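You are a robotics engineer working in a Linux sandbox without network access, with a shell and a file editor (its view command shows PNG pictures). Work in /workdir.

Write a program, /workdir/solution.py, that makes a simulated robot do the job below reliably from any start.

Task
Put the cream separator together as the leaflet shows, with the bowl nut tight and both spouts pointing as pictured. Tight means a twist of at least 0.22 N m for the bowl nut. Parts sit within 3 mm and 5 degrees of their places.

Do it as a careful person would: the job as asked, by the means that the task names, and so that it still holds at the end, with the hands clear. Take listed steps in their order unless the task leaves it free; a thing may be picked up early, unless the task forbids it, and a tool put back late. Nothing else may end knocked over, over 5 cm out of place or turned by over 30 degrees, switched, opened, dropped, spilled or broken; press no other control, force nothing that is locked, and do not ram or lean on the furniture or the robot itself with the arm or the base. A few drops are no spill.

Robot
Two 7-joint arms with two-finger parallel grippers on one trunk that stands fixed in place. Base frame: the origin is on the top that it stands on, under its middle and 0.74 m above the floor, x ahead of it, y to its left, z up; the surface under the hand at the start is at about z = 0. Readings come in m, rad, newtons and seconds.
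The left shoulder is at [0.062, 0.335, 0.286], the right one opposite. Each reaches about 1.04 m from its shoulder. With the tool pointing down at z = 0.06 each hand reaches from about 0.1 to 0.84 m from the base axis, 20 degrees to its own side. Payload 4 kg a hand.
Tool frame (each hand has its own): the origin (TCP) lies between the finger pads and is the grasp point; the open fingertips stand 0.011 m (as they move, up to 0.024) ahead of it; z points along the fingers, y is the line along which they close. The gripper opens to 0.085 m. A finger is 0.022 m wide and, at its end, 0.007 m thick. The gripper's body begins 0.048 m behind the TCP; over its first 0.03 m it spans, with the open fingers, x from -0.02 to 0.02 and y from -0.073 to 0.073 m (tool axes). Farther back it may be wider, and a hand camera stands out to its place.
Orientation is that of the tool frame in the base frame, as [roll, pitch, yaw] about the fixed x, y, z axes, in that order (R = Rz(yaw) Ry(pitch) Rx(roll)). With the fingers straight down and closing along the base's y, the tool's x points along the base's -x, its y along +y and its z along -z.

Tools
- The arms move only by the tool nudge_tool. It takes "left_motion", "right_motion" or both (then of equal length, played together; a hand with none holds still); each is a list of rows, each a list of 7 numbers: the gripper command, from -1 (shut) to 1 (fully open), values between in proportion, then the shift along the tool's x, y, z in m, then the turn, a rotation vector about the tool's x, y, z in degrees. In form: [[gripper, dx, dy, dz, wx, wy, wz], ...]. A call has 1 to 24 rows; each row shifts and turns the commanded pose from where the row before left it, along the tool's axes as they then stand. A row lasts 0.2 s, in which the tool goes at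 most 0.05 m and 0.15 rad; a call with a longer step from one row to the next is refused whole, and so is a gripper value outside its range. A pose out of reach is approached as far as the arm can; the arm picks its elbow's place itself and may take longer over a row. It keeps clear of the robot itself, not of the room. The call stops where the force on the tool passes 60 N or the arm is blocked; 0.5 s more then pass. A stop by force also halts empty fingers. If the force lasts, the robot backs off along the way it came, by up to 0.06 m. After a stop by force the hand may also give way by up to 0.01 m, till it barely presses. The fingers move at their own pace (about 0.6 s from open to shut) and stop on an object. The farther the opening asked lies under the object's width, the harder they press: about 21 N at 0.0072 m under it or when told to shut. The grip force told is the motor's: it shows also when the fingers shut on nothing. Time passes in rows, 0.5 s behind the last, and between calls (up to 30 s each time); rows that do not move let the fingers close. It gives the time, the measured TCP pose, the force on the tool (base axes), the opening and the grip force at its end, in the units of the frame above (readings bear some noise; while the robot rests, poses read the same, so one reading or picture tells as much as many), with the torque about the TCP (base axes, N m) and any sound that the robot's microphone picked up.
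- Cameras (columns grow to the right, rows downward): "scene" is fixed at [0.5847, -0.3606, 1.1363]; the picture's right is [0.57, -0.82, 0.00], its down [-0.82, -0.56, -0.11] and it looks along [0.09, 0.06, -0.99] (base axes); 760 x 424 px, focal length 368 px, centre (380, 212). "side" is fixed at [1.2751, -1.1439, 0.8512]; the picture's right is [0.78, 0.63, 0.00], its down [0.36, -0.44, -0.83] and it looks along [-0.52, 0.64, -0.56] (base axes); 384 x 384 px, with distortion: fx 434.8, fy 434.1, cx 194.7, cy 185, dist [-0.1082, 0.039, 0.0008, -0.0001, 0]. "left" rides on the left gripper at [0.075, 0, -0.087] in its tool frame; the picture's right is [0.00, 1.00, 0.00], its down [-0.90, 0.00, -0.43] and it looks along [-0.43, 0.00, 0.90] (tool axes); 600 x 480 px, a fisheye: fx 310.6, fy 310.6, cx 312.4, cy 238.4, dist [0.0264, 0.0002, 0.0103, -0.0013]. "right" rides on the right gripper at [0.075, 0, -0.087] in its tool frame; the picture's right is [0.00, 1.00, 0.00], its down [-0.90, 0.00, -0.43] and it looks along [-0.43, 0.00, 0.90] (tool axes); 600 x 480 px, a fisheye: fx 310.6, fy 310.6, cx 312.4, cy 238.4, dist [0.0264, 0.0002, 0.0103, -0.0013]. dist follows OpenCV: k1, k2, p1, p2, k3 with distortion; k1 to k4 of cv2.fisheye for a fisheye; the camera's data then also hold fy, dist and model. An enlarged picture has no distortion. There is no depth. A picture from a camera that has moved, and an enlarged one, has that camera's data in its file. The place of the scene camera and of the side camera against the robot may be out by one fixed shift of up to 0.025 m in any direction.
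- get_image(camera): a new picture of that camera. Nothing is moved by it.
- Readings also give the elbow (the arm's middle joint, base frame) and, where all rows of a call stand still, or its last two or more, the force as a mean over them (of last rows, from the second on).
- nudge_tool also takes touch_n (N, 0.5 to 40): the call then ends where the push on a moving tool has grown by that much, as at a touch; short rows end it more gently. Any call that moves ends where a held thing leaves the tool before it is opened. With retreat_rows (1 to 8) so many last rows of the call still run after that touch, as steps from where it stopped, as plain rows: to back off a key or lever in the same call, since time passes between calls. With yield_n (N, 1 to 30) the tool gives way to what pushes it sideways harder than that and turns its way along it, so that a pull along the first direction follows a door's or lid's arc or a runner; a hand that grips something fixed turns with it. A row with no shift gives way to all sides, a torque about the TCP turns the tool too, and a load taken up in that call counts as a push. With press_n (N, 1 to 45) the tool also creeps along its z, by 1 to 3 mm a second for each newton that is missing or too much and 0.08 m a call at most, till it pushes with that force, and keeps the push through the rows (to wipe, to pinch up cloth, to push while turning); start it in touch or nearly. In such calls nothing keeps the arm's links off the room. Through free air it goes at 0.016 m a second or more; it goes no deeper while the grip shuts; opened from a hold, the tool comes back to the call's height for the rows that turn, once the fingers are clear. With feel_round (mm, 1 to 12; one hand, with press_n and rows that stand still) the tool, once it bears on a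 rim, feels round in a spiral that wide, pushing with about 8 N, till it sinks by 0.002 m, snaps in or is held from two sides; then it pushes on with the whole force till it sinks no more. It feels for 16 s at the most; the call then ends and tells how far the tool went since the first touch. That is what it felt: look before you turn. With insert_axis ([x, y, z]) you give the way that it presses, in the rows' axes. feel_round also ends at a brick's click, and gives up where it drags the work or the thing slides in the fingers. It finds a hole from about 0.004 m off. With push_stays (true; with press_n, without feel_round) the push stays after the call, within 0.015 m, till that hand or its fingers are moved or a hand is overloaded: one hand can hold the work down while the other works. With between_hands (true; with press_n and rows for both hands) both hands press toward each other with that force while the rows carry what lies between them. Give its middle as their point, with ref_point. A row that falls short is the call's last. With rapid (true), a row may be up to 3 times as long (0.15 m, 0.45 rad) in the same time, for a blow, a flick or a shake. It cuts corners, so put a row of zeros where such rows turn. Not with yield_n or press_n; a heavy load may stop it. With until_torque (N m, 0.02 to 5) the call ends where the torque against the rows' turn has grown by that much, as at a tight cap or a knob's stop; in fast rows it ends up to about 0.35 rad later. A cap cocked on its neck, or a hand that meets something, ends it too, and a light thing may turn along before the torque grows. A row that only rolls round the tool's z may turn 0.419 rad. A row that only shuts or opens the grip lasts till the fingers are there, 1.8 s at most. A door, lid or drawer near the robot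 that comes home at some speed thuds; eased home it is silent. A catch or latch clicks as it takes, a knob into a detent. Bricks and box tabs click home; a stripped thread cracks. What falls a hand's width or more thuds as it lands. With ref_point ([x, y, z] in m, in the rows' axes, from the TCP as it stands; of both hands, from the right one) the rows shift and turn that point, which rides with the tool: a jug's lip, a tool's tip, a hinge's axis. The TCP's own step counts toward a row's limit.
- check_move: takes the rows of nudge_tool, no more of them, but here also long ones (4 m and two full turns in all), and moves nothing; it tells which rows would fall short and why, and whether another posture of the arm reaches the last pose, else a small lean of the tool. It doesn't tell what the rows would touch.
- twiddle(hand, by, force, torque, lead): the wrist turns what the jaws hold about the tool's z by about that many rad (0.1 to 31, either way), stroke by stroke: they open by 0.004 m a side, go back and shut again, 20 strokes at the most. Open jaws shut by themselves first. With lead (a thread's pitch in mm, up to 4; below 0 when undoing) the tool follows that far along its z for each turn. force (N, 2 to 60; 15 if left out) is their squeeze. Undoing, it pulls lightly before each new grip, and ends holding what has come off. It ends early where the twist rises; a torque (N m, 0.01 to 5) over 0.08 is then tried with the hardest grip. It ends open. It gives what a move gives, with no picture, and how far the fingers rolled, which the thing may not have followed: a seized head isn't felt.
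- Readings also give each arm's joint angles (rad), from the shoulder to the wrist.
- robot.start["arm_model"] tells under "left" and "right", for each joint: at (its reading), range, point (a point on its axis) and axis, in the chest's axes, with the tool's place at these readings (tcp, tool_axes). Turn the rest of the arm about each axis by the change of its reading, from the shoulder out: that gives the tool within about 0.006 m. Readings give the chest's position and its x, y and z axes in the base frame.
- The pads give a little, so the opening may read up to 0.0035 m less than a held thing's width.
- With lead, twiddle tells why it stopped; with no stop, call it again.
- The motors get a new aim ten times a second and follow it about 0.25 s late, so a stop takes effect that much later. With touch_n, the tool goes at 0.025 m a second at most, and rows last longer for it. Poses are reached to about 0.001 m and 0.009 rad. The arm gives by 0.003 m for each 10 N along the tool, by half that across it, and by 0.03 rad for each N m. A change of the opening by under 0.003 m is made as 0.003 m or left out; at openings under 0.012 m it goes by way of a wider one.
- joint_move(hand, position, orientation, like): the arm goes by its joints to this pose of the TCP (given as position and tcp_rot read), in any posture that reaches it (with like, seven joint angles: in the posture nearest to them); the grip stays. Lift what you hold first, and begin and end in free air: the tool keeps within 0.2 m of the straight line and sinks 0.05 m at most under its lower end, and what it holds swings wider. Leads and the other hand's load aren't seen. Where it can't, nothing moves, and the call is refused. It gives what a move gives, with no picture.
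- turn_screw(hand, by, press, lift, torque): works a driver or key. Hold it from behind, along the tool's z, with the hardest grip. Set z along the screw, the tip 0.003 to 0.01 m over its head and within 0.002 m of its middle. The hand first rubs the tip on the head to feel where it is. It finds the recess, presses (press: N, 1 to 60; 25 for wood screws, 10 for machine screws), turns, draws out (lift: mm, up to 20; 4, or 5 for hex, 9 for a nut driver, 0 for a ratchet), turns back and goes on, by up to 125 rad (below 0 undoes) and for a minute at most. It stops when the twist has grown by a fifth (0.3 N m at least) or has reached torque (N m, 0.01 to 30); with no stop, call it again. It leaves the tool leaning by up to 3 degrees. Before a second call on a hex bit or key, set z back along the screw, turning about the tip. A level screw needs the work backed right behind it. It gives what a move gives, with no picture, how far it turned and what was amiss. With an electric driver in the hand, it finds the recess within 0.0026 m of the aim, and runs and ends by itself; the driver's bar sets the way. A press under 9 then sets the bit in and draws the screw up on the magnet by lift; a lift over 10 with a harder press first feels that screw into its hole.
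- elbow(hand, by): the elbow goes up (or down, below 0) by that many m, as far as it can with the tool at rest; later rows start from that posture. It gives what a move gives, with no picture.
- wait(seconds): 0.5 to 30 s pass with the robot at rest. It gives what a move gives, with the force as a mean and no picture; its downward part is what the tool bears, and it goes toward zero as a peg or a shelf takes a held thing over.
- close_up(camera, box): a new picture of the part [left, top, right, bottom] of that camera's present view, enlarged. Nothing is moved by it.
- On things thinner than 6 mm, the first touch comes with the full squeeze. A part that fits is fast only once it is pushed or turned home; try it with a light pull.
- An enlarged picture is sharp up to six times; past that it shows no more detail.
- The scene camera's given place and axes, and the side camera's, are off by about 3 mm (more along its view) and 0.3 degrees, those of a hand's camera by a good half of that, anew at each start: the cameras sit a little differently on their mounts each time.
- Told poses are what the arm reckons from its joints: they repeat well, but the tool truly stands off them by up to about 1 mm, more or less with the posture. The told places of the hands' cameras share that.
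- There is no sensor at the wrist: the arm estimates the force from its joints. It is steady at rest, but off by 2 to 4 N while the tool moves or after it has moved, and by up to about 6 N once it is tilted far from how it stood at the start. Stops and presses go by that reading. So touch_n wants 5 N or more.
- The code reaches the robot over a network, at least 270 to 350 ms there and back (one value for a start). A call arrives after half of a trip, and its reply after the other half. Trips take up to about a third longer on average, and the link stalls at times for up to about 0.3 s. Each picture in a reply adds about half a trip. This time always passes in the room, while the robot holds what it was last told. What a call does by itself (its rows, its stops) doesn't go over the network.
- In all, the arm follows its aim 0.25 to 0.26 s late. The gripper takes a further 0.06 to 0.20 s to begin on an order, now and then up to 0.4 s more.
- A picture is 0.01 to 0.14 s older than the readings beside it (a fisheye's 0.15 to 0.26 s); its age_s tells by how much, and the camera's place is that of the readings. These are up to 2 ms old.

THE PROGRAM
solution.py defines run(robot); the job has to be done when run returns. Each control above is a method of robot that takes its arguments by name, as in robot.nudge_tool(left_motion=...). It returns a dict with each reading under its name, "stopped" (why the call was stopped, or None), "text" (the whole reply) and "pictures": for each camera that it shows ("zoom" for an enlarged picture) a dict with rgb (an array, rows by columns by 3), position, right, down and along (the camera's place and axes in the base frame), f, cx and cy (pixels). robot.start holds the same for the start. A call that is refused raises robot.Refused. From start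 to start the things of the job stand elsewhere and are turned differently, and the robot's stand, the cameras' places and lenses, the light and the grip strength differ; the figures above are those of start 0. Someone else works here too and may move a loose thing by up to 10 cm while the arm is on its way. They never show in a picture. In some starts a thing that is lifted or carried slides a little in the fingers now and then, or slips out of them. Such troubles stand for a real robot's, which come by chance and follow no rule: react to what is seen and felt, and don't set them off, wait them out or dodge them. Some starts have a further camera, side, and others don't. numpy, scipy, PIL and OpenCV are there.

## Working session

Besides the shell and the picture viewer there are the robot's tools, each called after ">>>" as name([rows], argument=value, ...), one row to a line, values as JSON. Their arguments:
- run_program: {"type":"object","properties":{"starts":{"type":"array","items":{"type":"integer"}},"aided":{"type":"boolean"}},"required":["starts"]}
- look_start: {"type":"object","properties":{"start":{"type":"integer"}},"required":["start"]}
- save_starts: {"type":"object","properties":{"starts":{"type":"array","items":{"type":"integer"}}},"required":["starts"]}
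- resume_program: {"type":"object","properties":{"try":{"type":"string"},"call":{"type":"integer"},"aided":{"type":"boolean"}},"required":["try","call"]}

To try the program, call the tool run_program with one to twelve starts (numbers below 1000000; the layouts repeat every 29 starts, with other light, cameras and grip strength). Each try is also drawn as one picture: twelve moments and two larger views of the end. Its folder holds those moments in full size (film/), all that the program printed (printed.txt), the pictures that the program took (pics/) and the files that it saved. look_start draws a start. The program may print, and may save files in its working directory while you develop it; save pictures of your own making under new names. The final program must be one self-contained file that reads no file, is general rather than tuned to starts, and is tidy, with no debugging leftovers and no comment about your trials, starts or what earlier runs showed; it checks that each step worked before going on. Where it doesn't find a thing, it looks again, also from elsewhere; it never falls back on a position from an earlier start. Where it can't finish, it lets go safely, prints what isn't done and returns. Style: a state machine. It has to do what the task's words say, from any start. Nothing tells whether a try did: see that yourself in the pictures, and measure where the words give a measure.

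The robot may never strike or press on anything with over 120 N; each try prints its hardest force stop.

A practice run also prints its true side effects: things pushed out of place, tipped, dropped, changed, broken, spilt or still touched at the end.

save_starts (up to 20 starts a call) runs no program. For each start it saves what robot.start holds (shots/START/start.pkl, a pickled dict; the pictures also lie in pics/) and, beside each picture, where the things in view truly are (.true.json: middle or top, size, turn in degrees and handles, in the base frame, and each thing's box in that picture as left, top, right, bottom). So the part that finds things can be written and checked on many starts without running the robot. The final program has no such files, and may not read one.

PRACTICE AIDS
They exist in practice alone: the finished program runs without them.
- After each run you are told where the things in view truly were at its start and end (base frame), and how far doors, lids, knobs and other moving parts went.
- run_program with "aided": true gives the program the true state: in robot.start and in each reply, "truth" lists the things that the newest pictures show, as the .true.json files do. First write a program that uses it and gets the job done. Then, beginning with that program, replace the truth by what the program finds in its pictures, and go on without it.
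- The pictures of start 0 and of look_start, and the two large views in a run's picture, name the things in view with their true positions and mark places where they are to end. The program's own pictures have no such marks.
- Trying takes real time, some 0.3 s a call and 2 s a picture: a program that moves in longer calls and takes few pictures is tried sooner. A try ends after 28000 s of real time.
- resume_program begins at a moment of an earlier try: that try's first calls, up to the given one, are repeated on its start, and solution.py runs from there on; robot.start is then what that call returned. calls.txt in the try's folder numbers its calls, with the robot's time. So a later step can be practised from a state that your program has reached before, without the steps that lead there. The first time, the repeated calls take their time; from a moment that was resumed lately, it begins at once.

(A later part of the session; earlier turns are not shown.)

View /workdir/v/a.png

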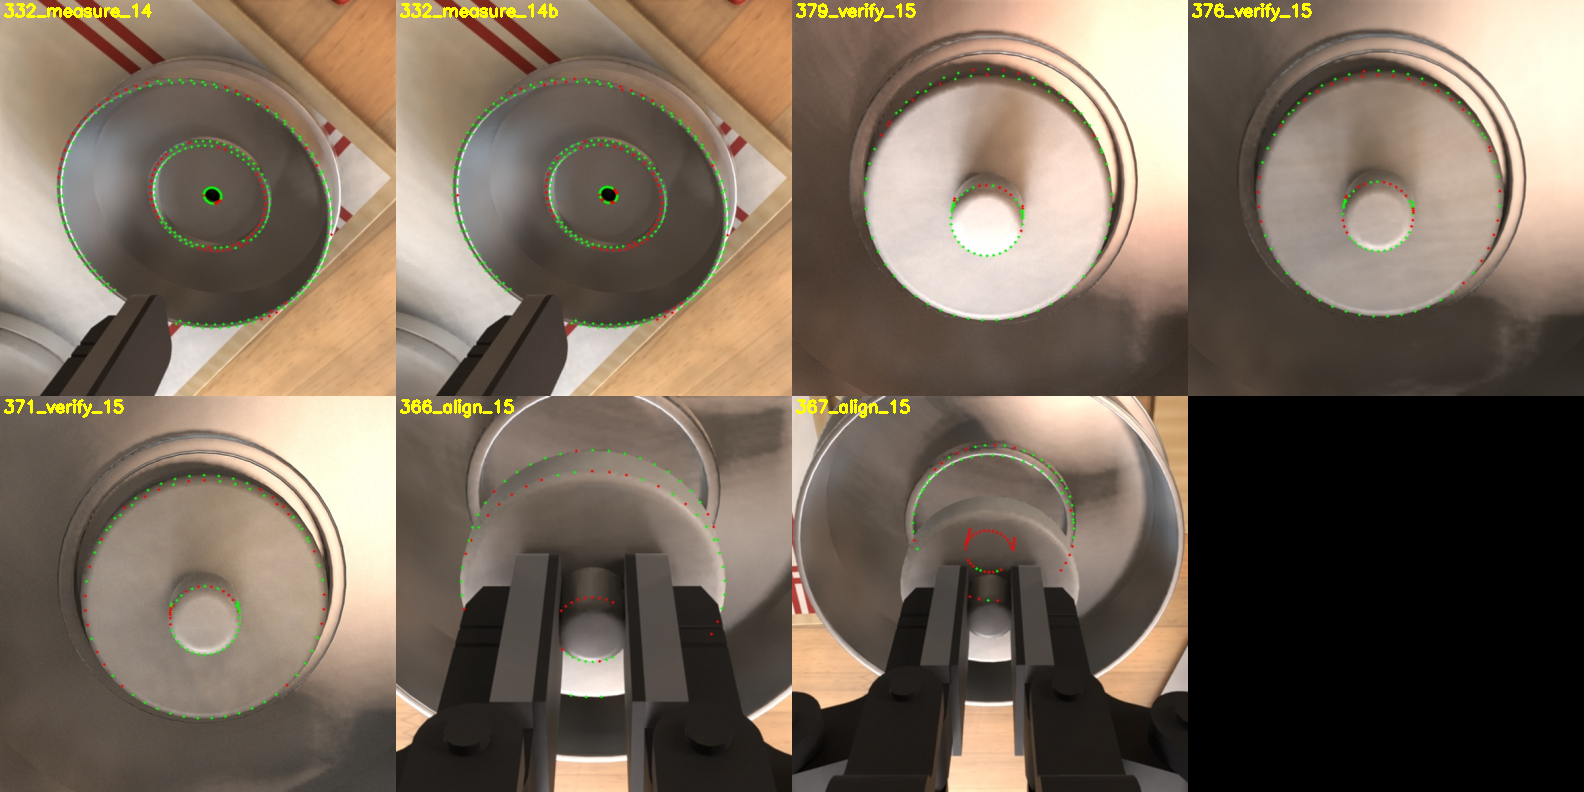

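```bash
cd /workdir && wc -l src/* && cat src/a_vision.py
```

```text
  420 src/a_vision.py
  107 src/b_parts.py
  148 src/c_hand.py
  107 src/d_table.py
  589 src/e_job.py
 1371 total
"""Assembles the cream separator in the leaflet's order.

Every part is a body of revolution. It is found and measured by fitting its
circular edges to pictures of the hand cameras: where it lies, how it sits in
the fingers, and how it sits on the stand afterwards. Lengths are in metres,
except in the drawings of the parts, which are in millimetres.
"""
from collections import Counter
from dataclasses import dataclass, field, replace
from enum import Enum, auto

import cv2
import numpy as np
from scipy import fft, ndimage
from scipy.spatial.transform import Rotation

cv2.setNumThreads(1)

MM = 1e-3
UP = np.array([0.0, 0.0, 1.0])


# ---------------------------------------------------------------- geometry

def unit(v):
    return v / np.linalg.norm(v, axis=-1, keepdims=True)


def wrap(angle, period=360.0):
    return (angle + period / 2) % period - period / 2


def heading(degrees):
    return np.array([np.cos(np.radians(degrees)), np.sin(np.radians(degrees)), 0.0])


def bearing(v):
    return float(np.degrees(np.arctan2(v[1], v[0])))


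def turn(axis, degrees):
    return Rotation.from_rotvec(np.radians(degrees) * np.asarray(axis, float)).as_matrix()


def swing(a, b):
    """The smallest rotation that takes direction a to direction b."""
    axis = np.cross(a, b)
    size = np.linalg.norm(axis)
    if size < 1e-9:
        return np.eye(3) if a @ b > 0 else turn([1, 0, 0], 180)
    return Rotation.from_rotvec(axis / size * np.arctan2(size, a @ b)).as_matrix()


def at_height(p, z):
    return np.array([p[0], p[1], z])


def apart(a, b):
    """Distance of two points as seen from above."""
    return float(np.hypot(a[0] - b[0], a[1] - b[1]))


def circle(radius, z, count):
    t = np.linspace(0, 2 * np.pi, count, endpoint=False)
    return np.stack([radius * np.cos(t), radius * np.sin(t), np.full_like(t, z)], 1)


@dataclass
class Pose:
    """Where a round part is: the middle of its foot, and its axis."""
    foot: np.ndarray
    axis: np.ndarray = field(default_factory=UP.copy)
    support: float = 0.0

    @property
    def tilt(self):
        return float(np.degrees(np.arccos(np.clip(self.axis[2], -1, 1))))

    def along(self, height):
        return self.foot + self.axis * height

    def tipped(self, height):
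        """This pose, and poses tipped to all sides about the point at a height on its axis."""
        frame = swing(UP, self.axis)
        axes = [frame @ unit(point) for slope, count in ((0, 1), (0.2, 6), (0.45, 12))
                for point in circle(slope, 1.0, count)]
        return [Pose(self.along(height) - height * axis, axis) for axis in axes]


class Shape:
    """Drawing of a round part: its cross-section, its circular edges (radius,
    height), its straight walls (radius, from, to) and patches of its colour."""
    CELL = 0.25 * MM

    def __init__(self, section, rings, walls=(), colour=None, patches=()):
        self.section = np.array(section, float) * MM
        self.rings = np.array(rings, float).reshape(-1, 2) * MM
        self.walls = np.array(walls, float).reshape(-1, 3) * MM
        self.patches = np.array(patches, float).reshape(-1, 2) * MM
        self.colour = colour
        self.radius, self.height = self.section.max(0)
        margin = 4
        mirrored = np.round(self.section / self.CELL).astype(np.int32) + margin
        mirrored[self.section[:, 0] == 0, 0] = 0
        solid = np.zeros(mirrored.max(0)[::-1] + margin, np.uint8)
        cv2.fillPoly(solid, [mirrored], 1)
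        self.solid = cv2.erode(solid, np.ones((5, 5), np.uint8))[margin:, margin:] > 0

    def hides(self, points, eye):
        """Which points the part's own body hides from the eye, all in the part's frame."""
        reach = np.arange(1.2 * MM, np.hypot(2 * self.radius, self.height), 0.6 * MM)
        q = points[:, None] + unit(eye - points)[:, None] * reach[None, :, None]
        rows, cols = self.solid.shape
        row = np.round(q[..., 2] / self.CELL).astype(int)
        col = np.minimum(np.round(np.hypot(q[..., 0], q[..., 1]) / self.CELL).astype(int), cols - 1)
        inside = (row >= 0) & (row < rows)
        return (self.solid[np.clip(row, 0, rows - 1), col] & inside).any(1)

    def outline(self, eye):
        """Points on the edges that the eye sees, with their directions, in the part's frame."""
        points, tangents = [], []
        for radius, z in self.rings:
            points.append(circle(radius, z, int(28 + 1100 * radius)))
            tangents.append(np.cross(UP, points[-1]) / radius)
        off = np.hypot(eye[0], eye[1])
        for radius, low, high in self.walls:
            if off > 1.3 * radius:
                z = np.linspace(low, high, int(4 + (high - low) / (4 * MM)))
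                for side in (-1, 1):
                    t = np.arctan2(eye[1], eye[0]) + side * np.arccos(radius / off)
                    points.append(np.stack([np.full_like(z, radius * np.cos(t)),
                                            np.full_like(z, radius * np.sin(t)), z], 1))
                    tangents.append(np.tile(UP, (len(z), 1)))
        points, tangents = np.concatenate(points), np.concatenate(tangents)
        seen = ~self.hides(points, eye)
        return points[seen], tangents[seen]


def in_boxes(points, eye, boxes):
    """Which points have one of the boxes (low corner, high corner) between them and the eye."""
    hit = np.zeros(len(points), bool)
    ray = points - eye
    ray = np.where(np.abs(ray) < 1e-9, 1e-9, ray)
    for low, high in boxes:
        a, b = (low - eye) / ray, (high - eye) / ray
        enter, leave = np.minimum(a, b).max(1), np.maximum(a, b).min(1)
        hit |= (enter < leave) & (enter < 1) & (leave > 0)
    return hit


# ------------------------------------------------------------------ vision

def sample(image, uv):
    grid = uv.reshape(-1, uv.shape[-2], 2).astype(np.float32)
    values = cv2.remap(image, grid, None, cv2.INTER_LINEAR, borderMode=cv2.BORDER_CONSTANT)
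    return values.reshape(*uv.shape[:-1], -1)


def gradients(rgb, blur):
    soft = cv2.GaussianBlur(np.sqrt(rgb.astype(np.float32) + 8), (0, 0), blur)
    return cv2.Sobel(soft, -1, 1, 0) / 8, cv2.Sobel(soft, -1, 0, 1) / 8


def grain(gx, gy, contrast):
    """Direction of the edge at each pixel as a doubled angle, at most 1 in size."""
    xx, yy, xy = (gx * gx).sum(-1), (gy * gy).sum(-1), (gx * gy).sum(-1)
    return ((xx - yy + 2j * xy) / (xx + yy + contrast ** 2)).astype(np.complex64)


class Camera:
    """Projection of a picture, with the camera's place corrected by its measured mount."""

    def __init__(self, picture, mount):
        told = Rotation.from_matrix(np.array([picture[k] for k in ("right", "down", "along")]).T)
        self.eye = np.asarray(picture["position"]) + told.apply(mount[:3])
        self.axes = (told * Rotation.from_rotvec(mount[3:])).as_matrix()
        self.focus = np.array([picture["f"], picture.get("fy", picture["f"])])
        self.centre = np.array([picture["cx"], picture["cy"]])
        self.fisheye = picture["dist"] if picture.get("model") == "fisheye" else None
        self.size = np.array(picture["rgb"].shape[1::-1])

    def pixels(self, points):
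        q = (points - self.eye) @ self.axes
        if self.fisheye is None:
            return self.centre + self.focus * q[..., :2] / np.maximum(q[..., 2:], 1e-3)
        off = np.linalg.norm(q[..., :2], axis=-1, keepdims=True) + 1e-12
        angle = np.arctan2(off, q[..., 2:])
        bent = angle * (1 + sum(k * angle ** (2 * i + 2) for i, k in enumerate(self.fisheye)))
        return self.centre + self.focus * q[..., :2] / off * bent

    def shows(self, points, margin=4):
        uv = self.pixels(points)
        return ((uv > margin) & (uv < self.size - 1 - margin)).all(-1)


class View(Camera):
    """An enlarged picture in which parts are searched and measured."""

    def __init__(self, picture, mount, blocked=None):
        super().__init__(picture, mount)
        self.rgb = picture["rgb"]
        self.blocked = blocked or (lambda points, eye: np.zeros(len(points), bool))
        self.gx, self.gy = gradients(self.rgb, 1.0)
        half = cv2.resize(self.rgb, None, fx=0.5, fy=0.5, interpolation=cv2.INTER_AREA)
        self.coarse = ndimage.gaussian_filter(grain(*gradients(half, 0.7), 0.22), 0.8)

    def scale(self, point):
        """Pixels to the metre at a point."""
        return self.focus[0] / max((point - self.eye) @ self.axes[:, 2], 0.02)

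    def edges_of(self, shape, pose, behind=()):
        """The part's edge points and directions that should show in the picture."""
        frame = swing(UP, pose.axis)
        points, tangents = shape.outline((self.eye - pose.foot) @ frame)
        points, tangents = pose.foot + points @ frame.T, tangents @ frame.T
        seen = self.clear(points, behind)
        return points[seen], tangents[seen]

    def clear(self, points, behind=()):
        seen = self.shows(points) & ~self.blocked(points, self.eye)
        for shape, pose in behind:
            frame = swing(UP, pose.axis)
            local, eye = (points - pose.foot) @ frame, (self.eye - pose.foot) @ frame
            sight = unit(eye - local)
            skip = np.maximum(-local[:, 2:], 0) / np.maximum(sight[:, 2:], 0.2)
            seen &= ~shape.hides(local + sight * skip, eye)
        return seen

    def normals(self, points, tangents):
        uv = self.pixels(points)
        along = unit(self.pixels(points + 0.1 * MM * tangents) - uv + 1e-12)
        return uv, along[:, ::-1] * [1, -1]

    def nearest_edges(self, uv, normal, window):
        """Signed distance from each pixel along its normal to the likeliest edge; nan if none."""
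        steps = np.arange(-window - 1, window + 1.01, 0.5)
        line = uv[:, None] + steps[None, :, None] * normal[:, None]
        gx, gy = sample(self.gx, line), sample(self.gy, line)
        nx, ny = normal[:, None, :1], normal[:, None, 1:]
        across = np.linalg.norm(gx * nx + gy * ny, axis=-1)
        clean = (across - 2 * np.linalg.norm(gy * nx - gx * ny, axis=-1))[:, 1:-1]
        peak = (across[:, 1:-1] >= across[:, :-2]) & (across[:, 1:-1] > across[:, 2:]) & (clean > 0.07)
        merit = np.where(peak, np.tanh(clean / 0.3) * np.exp(-1.2 * (steps[1:-1] / window) ** 2), 0)
        row, best = np.arange(len(uv)), merit.argmax(1) + 1
        a, b, c = across[row, best - 1], across[row, best], across[row, best + 1]
        offset = steps[best] + 0.25 * (a - c) / np.minimum(a - 2 * b + c, -1e-9)
        return np.where(merit.max(1) > 0, offset, np.nan)

    def support(self, points, tangents):
        """Share of the points that lie on an edge of the picture."""
        if len(points) < 12:
            return 0.0
        slack = float(np.clip(0.2 * MM * self.scale(points.mean(0)), 0.9, 2.0))
        return float(np.mean(np.abs(self.nearest_edges(*self.normals(points, tangents), 2.5)) < slack))

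    def slide(self, shape, pose, reach, behind):
        """Shifts a pose across the line of sight to where its edges match best."""
        points, tangents = self.edges_of(shape, pose, behind)
        if len(points) < 20:
            return -1.0, pose
        uv, normal = self.normals(points, tangents)
        scale = self.scale(points.mean(0))
        span = int(reach * scale / 2) + 1
        padded = np.pad(self.coarse, span + 1)
        total = np.zeros((2 * span + 1,) * 2, np.complex64)
        wanted = ((normal[:, 0] - 1j * normal[:, 1]) ** 2).astype(np.complex64)
        for (u, v), direction in zip(np.round((uv - 0.5) / 2).astype(int) + 1, wanted):
            total += padded[v:v + 2 * span + 1, u:u + 2 * span + 1] * direction
        v, u = np.unravel_index(total.real.argmax(), total.shape)
        shift = self.axes[:, :2] @ (np.array([u, v]) - span) * 2 / scale
        return total.real[v, u] / (len(uv) + 20), replace(pose, foot=pose.foot + shift)

    def refine(self, shape, pose, prior, slack, lean, behind):
        """Gauss-Newton fit of a pose to the nearest edges. The prior holds the
        height to within slack (m) and the axis to within lean (degrees)."""
        foot, axis = pose.foot.copy(), pose.axis.copy()
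        for window in (7, 5, 4, 3, 2.5, 2.5):
            points, tangents = self.edges_of(shape, Pose(foot, axis), behind)
            if len(points) < 20:
                return Pose(foot, axis)
            uv, normal = self.normals(points, tangents)
            offset = self.nearest_edges(uv, normal, window)
            found = np.isfinite(offset)
            if found.sum() < 12:
                return Pose(foot, axis)
            points, uv, normal, offset = points[found], uv[found], normal[found], offset[found]
            pivots = swing(UP, axis)[:, :2].T
            motions = [*np.eye(3)] + [np.cross(pivot, points - foot) for pivot in pivots]
            slope = np.stack([((self.pixels(points + 1e-5 * m) - uv) * normal).sum(1) / 1e-5 for m in motions], 1)
            stiff = np.array([1 / 0.02, 1 / 0.02, 1 / slack] + [1 / np.radians(lean)] * 2) ** 2
            pull = np.array([0, 0, prior.foot[2] - foot[2], *(pivots @ np.cross(axis, prior.axis))])
            step = np.zeros(5)
            for _ in range(4):
                weight = 0.3 / (1 + ((offset - slope @ step) / (0.25 * window)) ** 2)
                step = np.linalg.solve(slope.T @ (slope * weight[:, None]) + np.diag(stiff),
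                                       slope.T @ (weight * offset) + stiff * pull)
            foot = foot + step[:3]
            axis = Rotation.from_rotvec(step[3:] @ pivots).apply(axis)
        pose = Pose(foot, axis)
        return replace(pose, support=self.support(*self.edges_of(shape, pose, behind)))

    def fit(self, shape, guesses, reach=5 * MM, depth=5 * MM, slack=5 * MM, lean=1.0, behind=()):
        """The best pose within reach (across the sight) and depth (along it) of any guess."""
        tried = []
        for guess in guesses:
            middle = guess.along(shape.rings[:, 1].mean())
            distance = np.linalg.norm(middle - self.eye)
            pitch = 3.0 * distance / (shape.rings[:, 0].max() * self.scale(middle))
            for k in range(-int(depth / pitch + 0.5), int(depth / pitch + 0.5) + 1):
                moved = replace(guess, foot=guess.foot + k * pitch * unit(middle - self.eye))
                tried.append((*self.slide(shape, moved, reach, behind), guess))
        tried.sort(key=lambda t: -t[0])
        poses = [self.refine(shape, pose, guess, slack, lean, behind) for _, pose, guess in tried[:3]]
        return max(poses, key=lambda pose: pose.support)

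    def best_turn(self, lines, pose, angles, behind=()):
        """Of the angles about the pose's axis, the one at which the lines (pairs of
        points in the part's frame, or a function of the eye that gives them) show
        best as edges, and the share of them that does."""
        merits = []
        for angle in angles:
            points, tangents = self.lines_at(lines, pose, angle, behind)
            if len(points) < 12:
                merits.append(0.0)
                continue
            offset = self.nearest_edges(*self.normals(points, tangents), 4.0)
            merits.append(np.nansum(np.exp(-(offset / 2.5) ** 2)) / (len(points) + 10))
        return float(angles[int(np.argmax(merits))]), float(max(merits))

    def lines_at(self, lines, pose, angle, behind=()):
        frame = swing(UP, pose.axis) @ turn(UP, angle)
        if callable(lines):
            lines = lines((self.eye - pose.foot) @ frame)
        lines = pose.foot + lines @ frame.T
        share = np.linspace(0, 1, 14)[None, :, None]
        points = (lines[:, :1] * (1 - share) + lines[:, 1:] * share).reshape(-1, 3)
        tangents = np.repeat(unit(lines[:, 1] - lines[:, 0]), share.size, 0)
        seen = self.clear(points, behind)
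        return points[seen], tangents[seen]

    def tint(self, shape, pose):
        """Median colour of the part's patches: red to green, blue to green, and brightness (logs)."""
        local = np.concatenate([circle(radius, z, 36) for radius, z in shape.patches])
        frame = swing(UP, pose.axis)
        points = pose.foot + local @ frame.T
        points = points[~shape.hides(local, (self.eye - pose.foot) @ frame) & self.clear(points)]
        if len(points) < 5:
            return None
        return log_colour(sample(self.rgb, self.pixels(points)))


class Plan:
    """The edges of a picture laid out on the table's plane, one cell to the millimetre."""

    def __init__(self, view):
        self.view = view
        corners = np.array([[0, 0], [1, 0], [0, 1], [1, 1]]) * view.size
        rays = np.c_[(corners - view.centre) / view.focus, np.ones(4)] @ view.axes.T
        ground = (view.eye + rays * view.eye[2] / np.maximum(-rays[:, 2:], 0.5))[:, :2]
        self.origin = ground.min(0)
        nx, ny = np.ceil((ground.max(0) - self.origin) / MM).astype(int)
        self.cells = np.dstack(np.meshgrid(np.arange(nx), np.arange(ny))).astype(np.float32)
        grid = np.dstack([self.origin + self.cells * MM, np.zeros((ny, nx))])
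        soft = cv2.GaussianBlur(view.rgb, (0, 0), max(0.4 * MM * view.scale(grid[ny // 2, nx // 2]), 0.3))
        edges = grain(*gradients(sample(soft, view.pixels(grid)), 0.6), 0.3) * view.shows(grid, 6)
        self.spectrum = fft.fft2(edges, [fft.next_fast_len(n + 110) for n in (ny, nx)])

    def circles(self, radius):
        """How well a circle of this radius shows around each cell."""
        span = np.arange(-int(radius / MM) - 3, int(radius / MM) + 4)
        spoke = span[None] + 1j * span[:, None]
        band = np.exp(-((np.abs(spoke) - radius / MM) / 0.9) ** 2)
        kernel = np.zeros_like(self.spectrum)
        kernel[np.ix_(span, span)] = band * np.conj(spoke) ** 2 / (np.abs(spoke) ** 2 + 1e-6) / band.sum()
        rows, cols = self.cells.shape[:2]
        return fft.ifft2(self.spectrum * fft.fft2(kernel)).real[:rows, :cols].copy()

    def search(self, shape, levels, count):
        """The likeliest places of an upright part, each as its poses at one or more of the levels."""
        eye, peaks = self.view.eye, []
        under_eye = ((eye[:2] - self.origin) / MM).astype(np.float32)
        for level in levels:
            total, weights = 0.0, 0.0
            for radius, z in shape.rings:
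                weight = np.sqrt(radius) * np.mean(~shape.hides(circle(radius, z, 12), np.array([0.06, 0, 0.3])))
                grown = float(eye[2] / (eye[2] - level - z))
                seen_at = under_eye + (self.cells - under_eye) * grown
                total = total + float(weight) * sample(self.circles(radius * grown), seen_at)[..., 0]
                weights += float(weight)
            total /= weights
            for v, u in np.argwhere((total == cv2.dilate(total, np.ones((15, 15)))) & (total > 0.1)):
                peaks.append((total[v, u], Pose(at_height(self.origin + self.cells[v, u] * MM, level))))
        places = []
        for _, pose in sorted(peaks, key=lambda peak: -peak[0]):
            same = [place for place in places if apart(place[0].foot, pose.foot) < 10 * MM]
            if same:
                same[0].append(pose)
            elif len(places) < count:
                places.append([pose])
        return places


def log_colour(rgb):
    r, g, b = np.log(rgb.reshape(-1, 3).astype(float) + 6).T
    return np.array([np.median(r - g), np.median(b - g), np.median(g)])


def solve_mount(sightings, height):
    """The camera's shift and turn on its mount that makes sightings (view, point) of one
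    point agree. The point is known to be at a height."""
    slopes, misses = [], []
    for view, point in sightings:
        sight = unit(point - view.eye)
        weight = (np.eye(3) - 0.7 * np.outer(sight, sight)) / (0.2 * MM)
        swung = np.cross(view.axes.T, point - view.eye).T
        slopes.append(weight @ np.c_[view.axes, swung, -np.eye(3)])
        misses.append(-weight @ point)
    prior = np.diag([1 / (2 * MM)] * 3 + [1 / 0.003] * 3 + [0, 0, 1 / (0.5 * MM)])
    slope, miss = np.vstack([*slopes, prior]), np.concatenate([*misses, prior[:, 8] * height])
    return np.linalg.lstsq(slope, miss, rcond=None)[0][:6]
```

```bash
cd /workdir && cat src/b_parts.py src/c_hand.py
```

```text
# ------------------------------------------------------------------- parts

def vessel(height, inside):
    """Cross-section of a part with a skirt, that stacks on the rim of the one below."""
    return [(55, 0), (58, 0), (58, 12), (53.8, 12), (53.8, height), (51.8, height), *inside, (55, 10)]


STAND = Shape([(0, 60), (54, 60), (54, 81.5), (48.8, 81.5), (48.8, 70), (12, 70), (12, 75.5), (0, 75.5)],
              rings=[(53.6, 81.5), (48.8, 81.5), (11.8, 75.5)], colour="red", patches=[(30, 70), (51, 81.5)])
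BOTTOM = Shape([(0, 0), (31, 0), (31, 7), (25, 7), (25, 14), (23.5, 15), (8, 15), (8, 85), (6.4, 87), (0, 87)],
               rings=[(30.6, 7), (23.4, 15.2), (25, 14), (6.4, 86.8), (31, 1)], walls=[(8, 22, 72)],
               colour="steel", patches=[(17, 15)])
GASKET = Shape([(25.7, 0), (30.5, 0), (30.5, 4), (25.7, 4)],
               rings=[(30.4, 3.5), (26, 3.4), (25.6, 0.6), (30.4, 0.6)], colour="black", patches=[(28.2, 4)])
DISTRIBUTOR = Shape([(8.6, 0), (23.5, 0), (23.5, 2), (14, 12.4), (10.8, 12.4), (10.8, 42.5), (9.6, 44.5), (8.6, 44.5)],
                    rings=[(23.4, 2.2), (14, 12.4), (8.6, 44.4), (9.6, 44.5)], walls=[(10.8, 16, 40)],
                    colour="brass", patches=[(19, 7)])
DISC = Shape([(22, 0), (24.5, 0), (24.5, 1.7), (14.4, 12), (11.4, 12), (11.4, 10.5)],
             rings=[(24.4, 1.7), (14.4, 12), (11.4, 12)], colour="steel", patches=[(19.5, 6.8)])
COPPER = Shape([(22, 0), (24.5, 0), (24.5, 2), (14.5, 12.5), (14.5, 24.7), (11.4, 24.7), (11.4, 10.5)],
               rings=[(24.4, 2), (14.4, 24.7), (11.4, 24.7)], colour="copper", patches=[(19.5, 7.3)])
HOOD = Shape([(26, 0), (30, 0), (30, 34), (18.6, 47.6), (18.6, 57.4), (8.6, 57.4), (8.6, 54), (15, 54), (15, 46),
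              (26, 33)],
             rings=[(8.6, 57.4), (17.8, 57.4), (29.8, 33.8), (29.8, 0.8)], walls=[(29.9, 4, 30)],
             colour="steel", patches=[(13, 57.4), (24, 41.2)])
NUT = Shape([(8.4, 0), (17, 0), (17, 13), (15.8, 14.2), (8.4, 14.2)],
            rings=[(8.45, 14.1), (15.9, 14.1), (8.4, 0.3), (16.9, 1.2)], colour="brass", patches=[(12, 14.2)])
SKIM = Shape(vessel(46, [(51.8, 13), (38, 13), (34.7, 30.3), (32.8, 30.3), (35, 10)]),
             rings=[(51.5, 45.1), (53.3, 45.1), (34.6, 29.1), (32.8, 30.2), (57.3, 10.5)],
             colour="blue", patches=[(44, 13), (51.8, 38)])
CREAM = Shape(vessel(60, [(51.6, 12), (36, 12), (24, 34.8), (21.8, 34.8), (34, 10)]),
              rings=[(51.3, 60), (53, 60), (23.9, 34.2), (21.7, 34.2), (57.6, 1)],
              colour="cream", patches=[(44, 12), (51.6, 50)])
CHAMBER = Shape(vessel(36, [(51.8, 11.5), (26, 11.5), (26, 15.3), (24, 15.3), (24, 11.5), (3.7, 11.5), (3.7, 10)]),
                rings=[(52, 34.6), (53.1, 35.7), (3.8, 10.3), (24, 14.6), (25.8, 14.2), (56.6, 10.4)],
                colour="steel", patches=[(38, 11.5)])
FLOAT = Shape([(0, 0), (22, 0), (22, 11), (6, 11), (6, 23), (0, 23)],
              rings=[(21.7, 11), (5.9, 22), (21.9, 3)], walls=[(6, 13, 21)], colour="white", patches=[(15, 11)])
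TANK = Shape([(55, 0), (58, 0), (58, 12), (76.5, 35), (76.5, 69.6), (73.5, 69.6), (73.5, 36), (54, 11.5), (10.2, 11.5),
              (10.2, 31), (8, 31), (6, 25), (6, 10), (55, 10)],
             rings=[(73.5, 69.6), (76.5, 69.6), (54, 11.5), (10.2, 31), (8, 31)], colour="steel", patches=[(35, 11.5)])
PLUG = Shape([(0, 0), (5, 0), (5, 63), (11, 63), (11, 77), (8, 80), (0, 80)],
             rings=[(10.8, 76.2), (10.7, 62.8)], walls=[(11, 64, 75), (5, 22, 55)], colour="black", patches=[(5, 80)])

# Straight edges of the stand's base plate, with its front (away from the crank) along x.
PLATE = np.array([[(61.7, -62, 7), (61.7, 62, 7)], [(56, 67.8, 7), (-78, 67.8, 7)], [(56, -67.8, 7), (-78, -67.8, 7)],
                  [(-84, -62, 7), (-84, -45, 7)], [(-84, 62, 7), (-84, 45, 7)]]) * MM
# The tops of its spindle, its gear housing and its crank.
GEARS = np.array([(0, 0, 96)] + [(x, y, 100) for x in (-55, -70, -85) for y in (-42, -20, 0, 20, 42)]
                 + [(x, y, 95) for x in (-95, -120, -150) for y in (-45, 0, 45)]) * MM
# The middle line of a spout's tube.
TUBE = np.array([(62, 0, 20.5), (104, 0, 14)]) * MM
TUBE_RADIUS = 7.5 * MM


def tube_edges(eye):
    """The two sides of a spout's tube as the eye sees them, with the tube along x."""
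    side = unit(np.cross(TUBE[1] - TUBE[0], eye - TUBE[0])) * TUBE_RADIUS
    return np.array([TUBE + side, TUBE - side])


COLOURS = {
    "red": lambda red, blue, light: red > 0.45,
    "copper": lambda red, blue, light: red > 0.35 and blue < -0.3,
    "brass": lambda red, blue, light: blue < -0.25,
    "steel": lambda red, blue, light: red < 0.45 and blue > -0.7,
    "white": lambda red, blue, light: red < 0.4 and blue > -0.5 and light > 4.2,
    "cream": lambda red, blue, light: red < 0.4 and blue < -0.1,
    "blue": lambda red, blue, light: blue > red + 0.1,
    "black": lambda red, blue, light: red < 0.45 and blue > -0.6 and light < 4.9,
}


@dataclass(frozen=True)
class Step:
    """One picture of the leaflet. Heights are those of the part's foot above the table, in mm."""
    name: str
    shape: Shape
    seat: float             # where it ends
    gate: float             # where it begins to fit closely
    guide: Shape = STAND    # what it is centred on
    width: float = 0.0      # thickness between the pads
    tips: float = 0.0       # height of the fingertips above its foot
    wall: float = 0.0       # radius of the wall, for a part that is taken by its wall
    lean: float = 0.0       # degrees by which the hand leans to pass the bowl's post
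    tube: float = None      # degrees from the stand's front to the spout's tube
    short: float = 0.0      # how far above its seat the hand's straight way ends


LOOSENING = Step("gasket", GASKET, 83, 92, width=61, tips=-2.5)
STEPS = [
    Step("bowl bottom", BOTTOM, 76.3, 96, width=16, tips=28),
    Step("gasket", GASKET, 83, 92, width=5.5, tips=-1.5, wall=27.7, lean=-50, short=10.3),
    Step("distributor", DISTRIBUTOR, 90.3, 163, width=21.6, tips=17),
    *[Step(f"cone disc {n + 1}", DISC, 94 + 3.25 * n, 135, width=49, tips=-3, short=0 if n else 3) for n in range(6)],
    Step("top disc", COPPER, 113.3, 135, width=29, tips=14.5),
    Step("hood", HOOD, 86.8, 125, width=60, tips=18),
    Step("bowl nut", NUT, 144, 163, width=34, tips=3, short=11.6),
    Step("skim milk spout", SKIM, 73.9, 82, width=3, tips=34, wall=52.7, tube=-55),
    Step("cream spout", CREAM, 112.2, 120, SKIM, width=3, tips=42, wall=52.5, tube=55),
    Step("float chamber", CHAMBER, 163.7, 172, CREAM, width=3, tips=19, wall=52.7),
    Step("float", FLOAT, 174.6, 179, CHAMBER, width=12, tips=13),
    Step("tank", TANK, 190.3, 200, CHAMBER, width=4, tips=46, wall=75),
    Step("plug", PLUG, 203, 223, TANK, width=22, tips=62),
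]


# ------------------------------------------------------------------- hands

DOWN = np.diag([-1.0, 1.0, -1.0])
FULLY_OPEN = 85 * MM
PAD_WIDTH = 22 * MM
CAMERA_IN_TOOL = np.array([0.075, 0.0, -0.087])
SHOULDERS = {"right": np.array([0.062, -0.335, 0.286]), "left": np.array([0.062, 0.335, 0.286])}


def attitude(yaw, lean=0.0):
    """Tool axes with the fingers down and the camera facing yaw; lean raises the camera's gaze."""
    return turn(UP, yaw) @ DOWN @ turn([0, 1, 0], -lean)


def tip_and_yaw(axes):
    """Tool axes as a tipping of the fingers (rotation vector) and a yaw within the wrist's range."""
    tip = swing(-UP, axes[:, 2])
    return Rotation.from_matrix(tip).as_rotvec(), wrap(bearing(-(tip.T @ axes)[:, 0]) - 137) + 137


def fingertips(width):
    """How far the fingertips stand ahead of the TCP at an opening."""
    return np.interp(width / MM, [16, 34, 49, 61, 85], [24.0, 23.0, 21.0, 18.4, 11.0]) * MM


def gripper_boxes(width):
    """The gripper at an opening as boxes in the tool's frame: six for the fingers, four for the body."""
    w, tip = width / 2 / MM, fingertips(width) / MM
    finger = [((-11, w, tip - 38), (11, w + 8, tip)),
              ((-14, w, tip - 46), (14, w + 22, tip - 34)),
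              ((-18, w, tip - 62), (18, w + 33, tip - 44))]
    body = [((-20, 0, -110), (20, 62 + w / 4, tip - 68)), ((-20, -62 - w / 4, -110), (20, 0, tip - 68)),
            ((-45, -45, -340), (45, 45, -76)), ((60, -16, -110), (92, 16, -72))]
    return np.array(finger + [((a, -e, c), (d, -b, f)) for (a, b, c), (d, e, f) in finger] + body) * MM


class Interrupted(Exception):
    """A move ended early, or the hand lost what it held."""


class Hand:
    """One arm with its gripper and its camera."""

    def __init__(self, robot, side):
        self.robot, self.side = robot, side
        self.mount = np.zeros(6)
        self.opening = FULLY_OPEN
        self.hold = None    # the width of what the fingers hold
        self.read(robot.start)
        self.lens = robot.start["pictures"][side]
        self.lens_axes = self.axes.T @ np.array([self.lens[k] for k in ("right", "down", "along")]).T

    def read(self, reply):
        """Takes over the readings of a reply; gives the reason if the call was stopped."""
        self.place = np.array(reply[f"{self.side}_position"], float)
        self.axes = Rotation.from_euler("xyz", reply[f"{self.side}_tcp_rot"]).as_matrix()
        self.width = reply[f"{self.side}_width"]
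        self.joints = np.array(reply[f"{self.side}_joint angles"], float)
        stop = reply.get("stopped") or ""
        if self.hold and ("left the tool" in stop or self.width < max(self.hold - 4 * MM, self.hold / 2)):
            self.hold = None
            raise Interrupted("the part left the fingers")
        return stop

    @property
    def yaw(self):
        return tip_and_yaw(self.axes)[1]

    @property
    def lowest(self):
        """The height of the fingertips."""
        return self.place[2] + self.axes[2, 2] * fingertips(self.width)

    def reaches(self, place, axes):
        return np.linalg.norm(place - 0.31 * axes[:, 2] - SHOULDERS[self.side]) < 0.71

    def is_at(self, place, axes, within, degrees):
        twist = np.degrees(Rotation.from_matrix(self.axes.T @ axes).magnitude())
        return np.linalg.norm(place - self.place) < within and twist < degrees

    def row(self, shift=(0, 0, 0), rotation=(0, 0, 0)):
        return [2 * self.opening / FULLY_OPEN - 1, *map(float, shift), *map(float, rotation)]

    def play(self, rows, **options):
        return self.read(self.robot.nudge_tool(**{f"{self.side}_motion": rows}, **options))

    def way(self, stops, pace):
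        """Poses (place, axes) that lead from the present one through the stops, up to pace metres apart."""
        poses = [(self.place, self.axes)]
        for goal, goal_axes in stops:
            start, (tip, yaw), (goal_tip, goal_yaw) = poses[-1][0], tip_and_yaw(poses[-1][1]), tip_and_yaw(goal_axes)
            angle = np.hypot(np.radians(goal_yaw - yaw), np.linalg.norm(goal_tip - tip))
            count = int(max(np.linalg.norm(goal - start) / pace, angle / 0.13)) + 1
            for share in np.arange(1, count + 1) / count:
                tipping = Rotation.from_rotvec(tip + share * (goal_tip - tip)).as_matrix()
                poses.append((start + share * (goal - start), tipping @ attitude(yaw + share * (goal_yaw - yaw))))
        return poses

    def follow(self, poses, **options):
        """Moves along poses; gives the reason if it didn't get to their end."""
        for first in range(0, len(poses) - 1, 24):
            leg = poses[first:first + 25]
            rows = [self.row((goal - place) @ axes, Rotation.from_matrix(axes.T @ goal_axes).as_rotvec(degrees=True))
                    for (place, axes), (goal, goal_axes) in zip(leg, leg[1:])]
            stop = self.play(rows, **options)
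            if stop or not self.is_at(*leg[-1], 10 * MM, 6):
                return stop or "out of reach"
        return ""

    def travel(self, *stops, pace=0.04):
        """Moves through free air."""
        stop = self.follow(self.way([*stops, stops[-1]], pace))
        if stop:
            raise Interrupted(stop)

    def settle(self, place, axes, within):
        """Corrects the pose until the readings are there."""
        for _ in range(3):
            if not self.is_at(place, axes, within, 1.0):
                self.travel((place, axes), pace=0.02)

    def feel(self, place, pace=4.5 * MM, force=6.0):
        """Moves to a place unless it touches something; tells whether it did."""
        return bool(self.follow(self.way([(place, self.axes)], pace), touch_n=force))

    def grip(self, opening):
        self.opening, self.hold = float(min(opening, FULLY_OPEN)), None
        self.play([self.row()])

    def stance(self, target, axes, distance, slant=15.0):
        """The place from which the camera sees the target at a distance, slant degrees off the tool's z."""
        return target - axes @ (CAMERA_IN_TOOL + distance * turn([0, 1, 0], -slant) @ UP)

    def view(self, centre, radius):
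        """An enlarged picture of what lies within the radius of a point."""
        place, axes = self.place, self.axes
        right, down, along = (axes @ self.lens_axes).T
        camera = Camera({**self.lens, "position": place + axes @ CAMERA_IN_TOOL,
                         "right": right, "down": down, "along": along}, self.mount)
        uv = camera.pixels(centre + radius * np.vstack([camera.axes.T[:2], -camera.axes.T[:2]]))
        side = int(np.clip(np.ptp(uv, axis=0).max(), 90, camera.size.min()))
        corner = np.clip((uv.min(0) + uv.max(0) - side) / 2, 0, camera.size - side).astype(int)
        reply = self.robot.close_up(camera=self.side, box=[*corner.tolist(), *(corner + side).tolist()])
        fingers = gripper_boxes(self.width)[:6] + np.array([-1.5 * MM, 1.5 * MM])[:, None]
        return View(reply["pictures"]["zoom"], self.mount,
                    lambda points, eye: in_boxes((points - place) @ axes, (eye - place) @ axes, fingers))
```

```bash
cd /workdir && cat src/d_table.py; cat x/debug.py; cat build.py; cat ev.sh
```

```text
# ------------------------------------------------------------------- table

LEVELS = np.array([0.0, 10.0, 22.5]) * MM   # the table, the trays, the pegs
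SPOUTS = (SKIM, CREAM)


@dataclass(eq=False)
class Part:
    """A part that has been seen. Its turn is the bearing of a spout's tube or of the stand's front."""
    shape: Shape
    pose: Pose
    turn: float = 0.0

    @property
    def middle(self):
        return self.pose.along(self.shape.height / 2)

    @property
    def top(self):
        return self.pose.along(self.shape.height)

    @property
    def extent(self):
        """Radius about its axis within which all of it lies."""
        return TUBE[1, 0] + TUBE_RADIUS if self.shape in SPOUTS else self.shape.radius

    def points(self):
        """Points all over it."""
        points = [circle(radius, z, int(12 + 600 * self.shape.radius)) for radius, z in self.shape.section]
        if self.shape is STAND:
            points.append(GEARS)
        if self.shape in SPOUTS:
            points += [np.linspace(*TUBE, 8) + np.array([0.003, y, TUBE_RADIUS]) for y in (-TUBE_RADIUS, TUBE_RADIUS)]
        return self.pose.foot + np.vstack(points) @ (swing(UP, self.pose.axis) @ turn(UP, self.turn)).T


def credit(view, shape, pose):
    """How well a picture bears out a part at a pose: its edges' support, less for a wrong colour
    and for a part that shows only in part."""
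    frame = swing(UP, pose.axis)
    points = pose.foot + shape.outline((view.eye - pose.foot) @ frame)[0] @ frame.T
    tint = view.tint(shape, pose)
    coloured = tint is not None and COLOURS[shape.colour](*tint)
    return pose.support * min(1.0, view.clear(points).mean() + 0.25) * (1.0 if coloured else 0.6)


def measure_turn(view, part, spread=180):
    """Measures the bearing of a spout's tube or of the stand's front, within spread
    degrees of what it was; tells whether it showed."""
    lines = PLATE if part.shape is STAND else tube_edges
    behind = [(part.shape, part.pose)]
    rough, _ = view.best_turn(lines, part.pose, part.turn + np.arange(-spread, spread, 1.5), behind)
    if part.shape is STAND:
        back = np.linspace((-76, -55, 7), (-76, 55, 7), 12) * MM
        rough = max((rough, rough + 180), key=lambda angle: log_colour(
            sample(view.rgb, view.pixels(part.pose.foot + back @ turn(UP, angle).T)))[0])
    angle, share = view.best_turn(lines, part.pose, rough + np.arange(-11, 11, 0.25), behind)
    if share > 0.3:
        part.turn = wrap(angle)
    return share > 0.3


def sightings(view, wanted):
    """What a picture may show of the wanted parts (shape: count), as (credit, part)."""
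    plan, found = Plan(view), []
    for shape, count in wanted.items():
        for guesses in plan.search(shape, LEVELS[:1] if shape is STAND else LEVELS, 5 + count):
            part = Part(shape, view.fit(shape, guesses, reach=2 * MM, depth=0, slack=1.5 * MM))
            merit = credit(view, shape, part.pose)
            if merit > 0.5:
                if shape in (STAND, *SPOUTS):
                    measure_turn(view, part)
                found.append((merit, part))
    return found


def sort_out(seen, wanted, known):
    """The likeliest of the sightings, no more than are wanted, clear of each other and of the known parts."""
    found = []
    for _, part in sorted(seen, key=lambda sighting: -sighting[0]):
        taken = sum(other.shape is part.shape for other in found)
        free = all(apart(part.middle, other.middle) > 0.75 * max(part.shape.radius, other.shape.radius) + 5 * MM
                   for other in [*known, *found])
        if free and taken < wanted[part.shape]:
            found.append(part)
    return found


def clearance(points, place, axes, opening):
    """The least gap between the points and a gripper that comes straight down to a pose."""
    points = points[np.hypot(*(points - place + 0.1 * axes[:, 2])[:, :2].T) < 0.2]
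    gaps = [1.0]
    for drop in np.arange(0, 0.081, 0.02):
        local = (points - place - drop * UP) @ axes
        for low, high in gripper_boxes(opening):
            outside = np.maximum(low - local, local - high)
            gap = np.linalg.norm(np.maximum(outside, 0), axis=1) + np.minimum(outside.max(1), 0)
            gaps.append(gap.min(initial=1.0))
    return min(gaps)


def headroom(points, place, radius):
    """The height above which something of this radius, under a gripper, is clear of the points round a place."""
    off = np.hypot(*(points - place)[:, :2].T)
    return float(np.max(points[:, 2] - 1.5 * np.maximum(off - radius, 0), initial=0.04))
import os, pickle, sys, time, traceback
np.set_printoptions(precision=1, suppress=True, linewidth=250)
_log = open('log.txt', 'w'); _JOB = []; _N = [0]; _CALLS = [0]; _LAST = [{}]
def note(*a):
    s = ' '.join('%.2f' % x if isinstance(x, float) else str(x) for x in a)
    _log.write('[%d] %s\n' % (_CALLS[0], s)); _log.flush()
def _name(shape): return next(n for n, s in globals().items() if s is shape)
_fit = View.fit
def _spy(view, shape, guesses, *a, **k):
    pose = _fit(view, shape, guesses, *a, **k)
    who = sys._getframe(1).f_code.co_name
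    if who != 'sightings':
        note('  fit', who, _name(shape), 'd', (pose.foot - guesses[0].foot) * 1e3, 'at', pose.foot * 1e3, 'tilt %.1f' % pose.tilt, pose.support)
        os.makedirs('ov', exist_ok=True)
        im = view.rgb[..., ::-1].copy()
        pts, tg = view.edges_of(shape, pose, k.get('behind', ()))
        if len(pts) > 2:
            uv, n = view.normals(pts, tg); off = view.nearest_edges(uv, n, 2.5)
            for (u, v), o in zip(uv, off):
                cv2.circle(im, (int(u * 8), int(v * 8)), 12, (0, 255, 0) if abs(o) < 1.8 else (0, 0, 255), -1, cv2.LINE_AA, 3)
        name = 'ov/%03d_%s_%d' % (_CALLS[0], who, _JOB[0].index)
        while os.path.exists(name + '.jpg'): name += 'b'
        cv2.imwrite(name + '.jpg', im)
        pic = {**view.source, 'rgb': cv2.imencode('.jpg', view.rgb, [1, 97])[1]}
        h = _JOB[0].hand
        pickle.dump(dict(pic=pic, mount=view.mount, shape=_name(shape), guesses=[(g.foot, g.axis) for g in guesses], pose=(pose.foot, pose.axis), support=pose.support,
                         hand=(h.place, h.axes, h.width), args=a[:4], kw={a: b for a, b in k.items() if a != 'behind'},
                         behind=[(_name(sh), p.foot, p.axis) for sh, p in k.get('behind', ())]), open(name + '.pkl', 'wb'))
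    return pose
View.fit = _spy
_mt = measure_turn
def measure_turn(view, part, **k):
    ok = _mt(view, part, **k)
    if sys._getframe(1).f_code.co_name != 'sightings': note('  turn', _name(part.shape), ok, float(part.turn))
    return ok
_vinit = View.__init__
def _vi(self, picture, mount, *a, **k):
    _vinit(self, picture, mount, *a, **k); self.source, self.mount = picture, mount.copy()
View.__init__ = _vi
class _Robot:
    def __init__(s, r): s._r = r; s.start = r.start; s.Refused = r.Refused
    def __getattr__(s, n):
        f = getattr(s._r, n)
        def g(**k):
            _CALLS[0] += 1
            try: r = f(**k)
            except s.Refused as e:
                note('  REFUSED', n, str(e)[:300]); raise
            t = r.get('text', '')
            if 'right_position' in r: _LAST[0] = r
            stop = str(r.get('stopped') or '')
            if 'changed by as much' in stop: note('  touch', np.array(r['right_position']) * 1e3, np.array(r['right_ft_force']))
            elif stop: note('  STOP', n, stop[:200])
            if n == 'twiddle': note('  twiddle', t[t.find('fingers rolled'):][:300].replace('\n', ' | '), np.array(r['right_position']) * 1e3)
            elif 'feel_round' in k or 'press_n' in k: note('  press', {a: b for a, b in k.items() if 'motion' not in a}, np.array(r['right_position']) * 1e3, r['right_tcp_rot'], r['right_ft_force'], ' | '.join(l for l in t.split('\n') if not l.startswith(('left_', 'right_', 'chest', 'time')))[:400])
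            else:
                for w in ('thud', 'click', 'crack', 'sound', 'short by'):
                    if w in t:
                        i = t.index(w); note('  TEXT', n, t[max(0, i - 100):i + 60].replace('\n', ' ')); break
            return r
        return g
def _trace(name):
    f = getattr(Assembly, name)
    def g(self):
        _JOB[:] = [self]
        i = self.index
        try: nxt = f(self)
        except Interrupted as e:
            note('%s(%d) INTERRUPTED' % (name, i), str(e)[:120], self.hand.place * 1e3, 'w %.1f' % (self.hand.width * 1e3), self.hand.joints); raise
        more = []
        if name == 'locate' and self.grasp: more = [self.grasp.hand.side, self.grasp.yaw, self.grasp.side, float(self.grasp.final_yaw)]
        if name == 'pick': more = ['w %.1f' % (self.hand.width * 1e3)]
        if name == 'insert' and self.held: more = [(self.held_pose().foot - self.on_axis(self.step.seat)) * 1e3, 'w %.1f' % (self.hand.width * 1e3)]
        if name == 'calibrate': more = [self.right.mount * 1e3]
        if name in ('survey', 'search'): more = ['%s %d,%d,%d' % (_name(p.shape), *p.pose.foot * 1e3) for p in self.loose]
        note('%s(%d) -> %s t=%.0f' % (name, i, nxt.name, _LAST[0].get('time', 0)), *more)
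        return nxt
    setattr(Assembly, name, g)
for _s in State:
    if _s is not State.END: _trace(_s.name.lower())
def run(robot):
    Assembly(_Robot(robot)).run()
import sys,glob,base64
src=''.join(open(f).read() for f in sorted(glob.glob('/workdir/src/[a-y]_*.py')))
for f in sys.argv[1:]:
    if '/snap/' in f: src+='\nSNAP = %r\n'%base64.b64encode(open(f,'rb').read())
    else: src+='\n\n'+open(f).read()
compile(src,'solution.py','exec')
open('/workdir/solution.py','w').write(src)
print(len(src.splitlines()),'lines')
#!/bin/bash
# events of a batch: ev.sh 028 [starts]
b=$1; shift; for d in $( [ $# -gt 0 ] && for s in "$@"; do echo runs/${b}_start$s; done || ls -d runs/${b}_start*); do echo "== $d $(tail -1 $d/printed.txt | cut -c1-50)"; grep -E "experiment|press \{|INTERR|STOP nudge|STOP joint|STOP elbow|REFUSED|TEXT|-> SEARCH|search\(|approach.*-> LOCATE|pick.*-> LOCATE|verify.*-> (LOCATE|SEARCH|NUDGE)|insert.*-> (CARRY|SET)|align.*-> SET|locate.*-> LOCATE|GIVE_UP" $d/log.txt | cut -c1-${W:-150}; done
```

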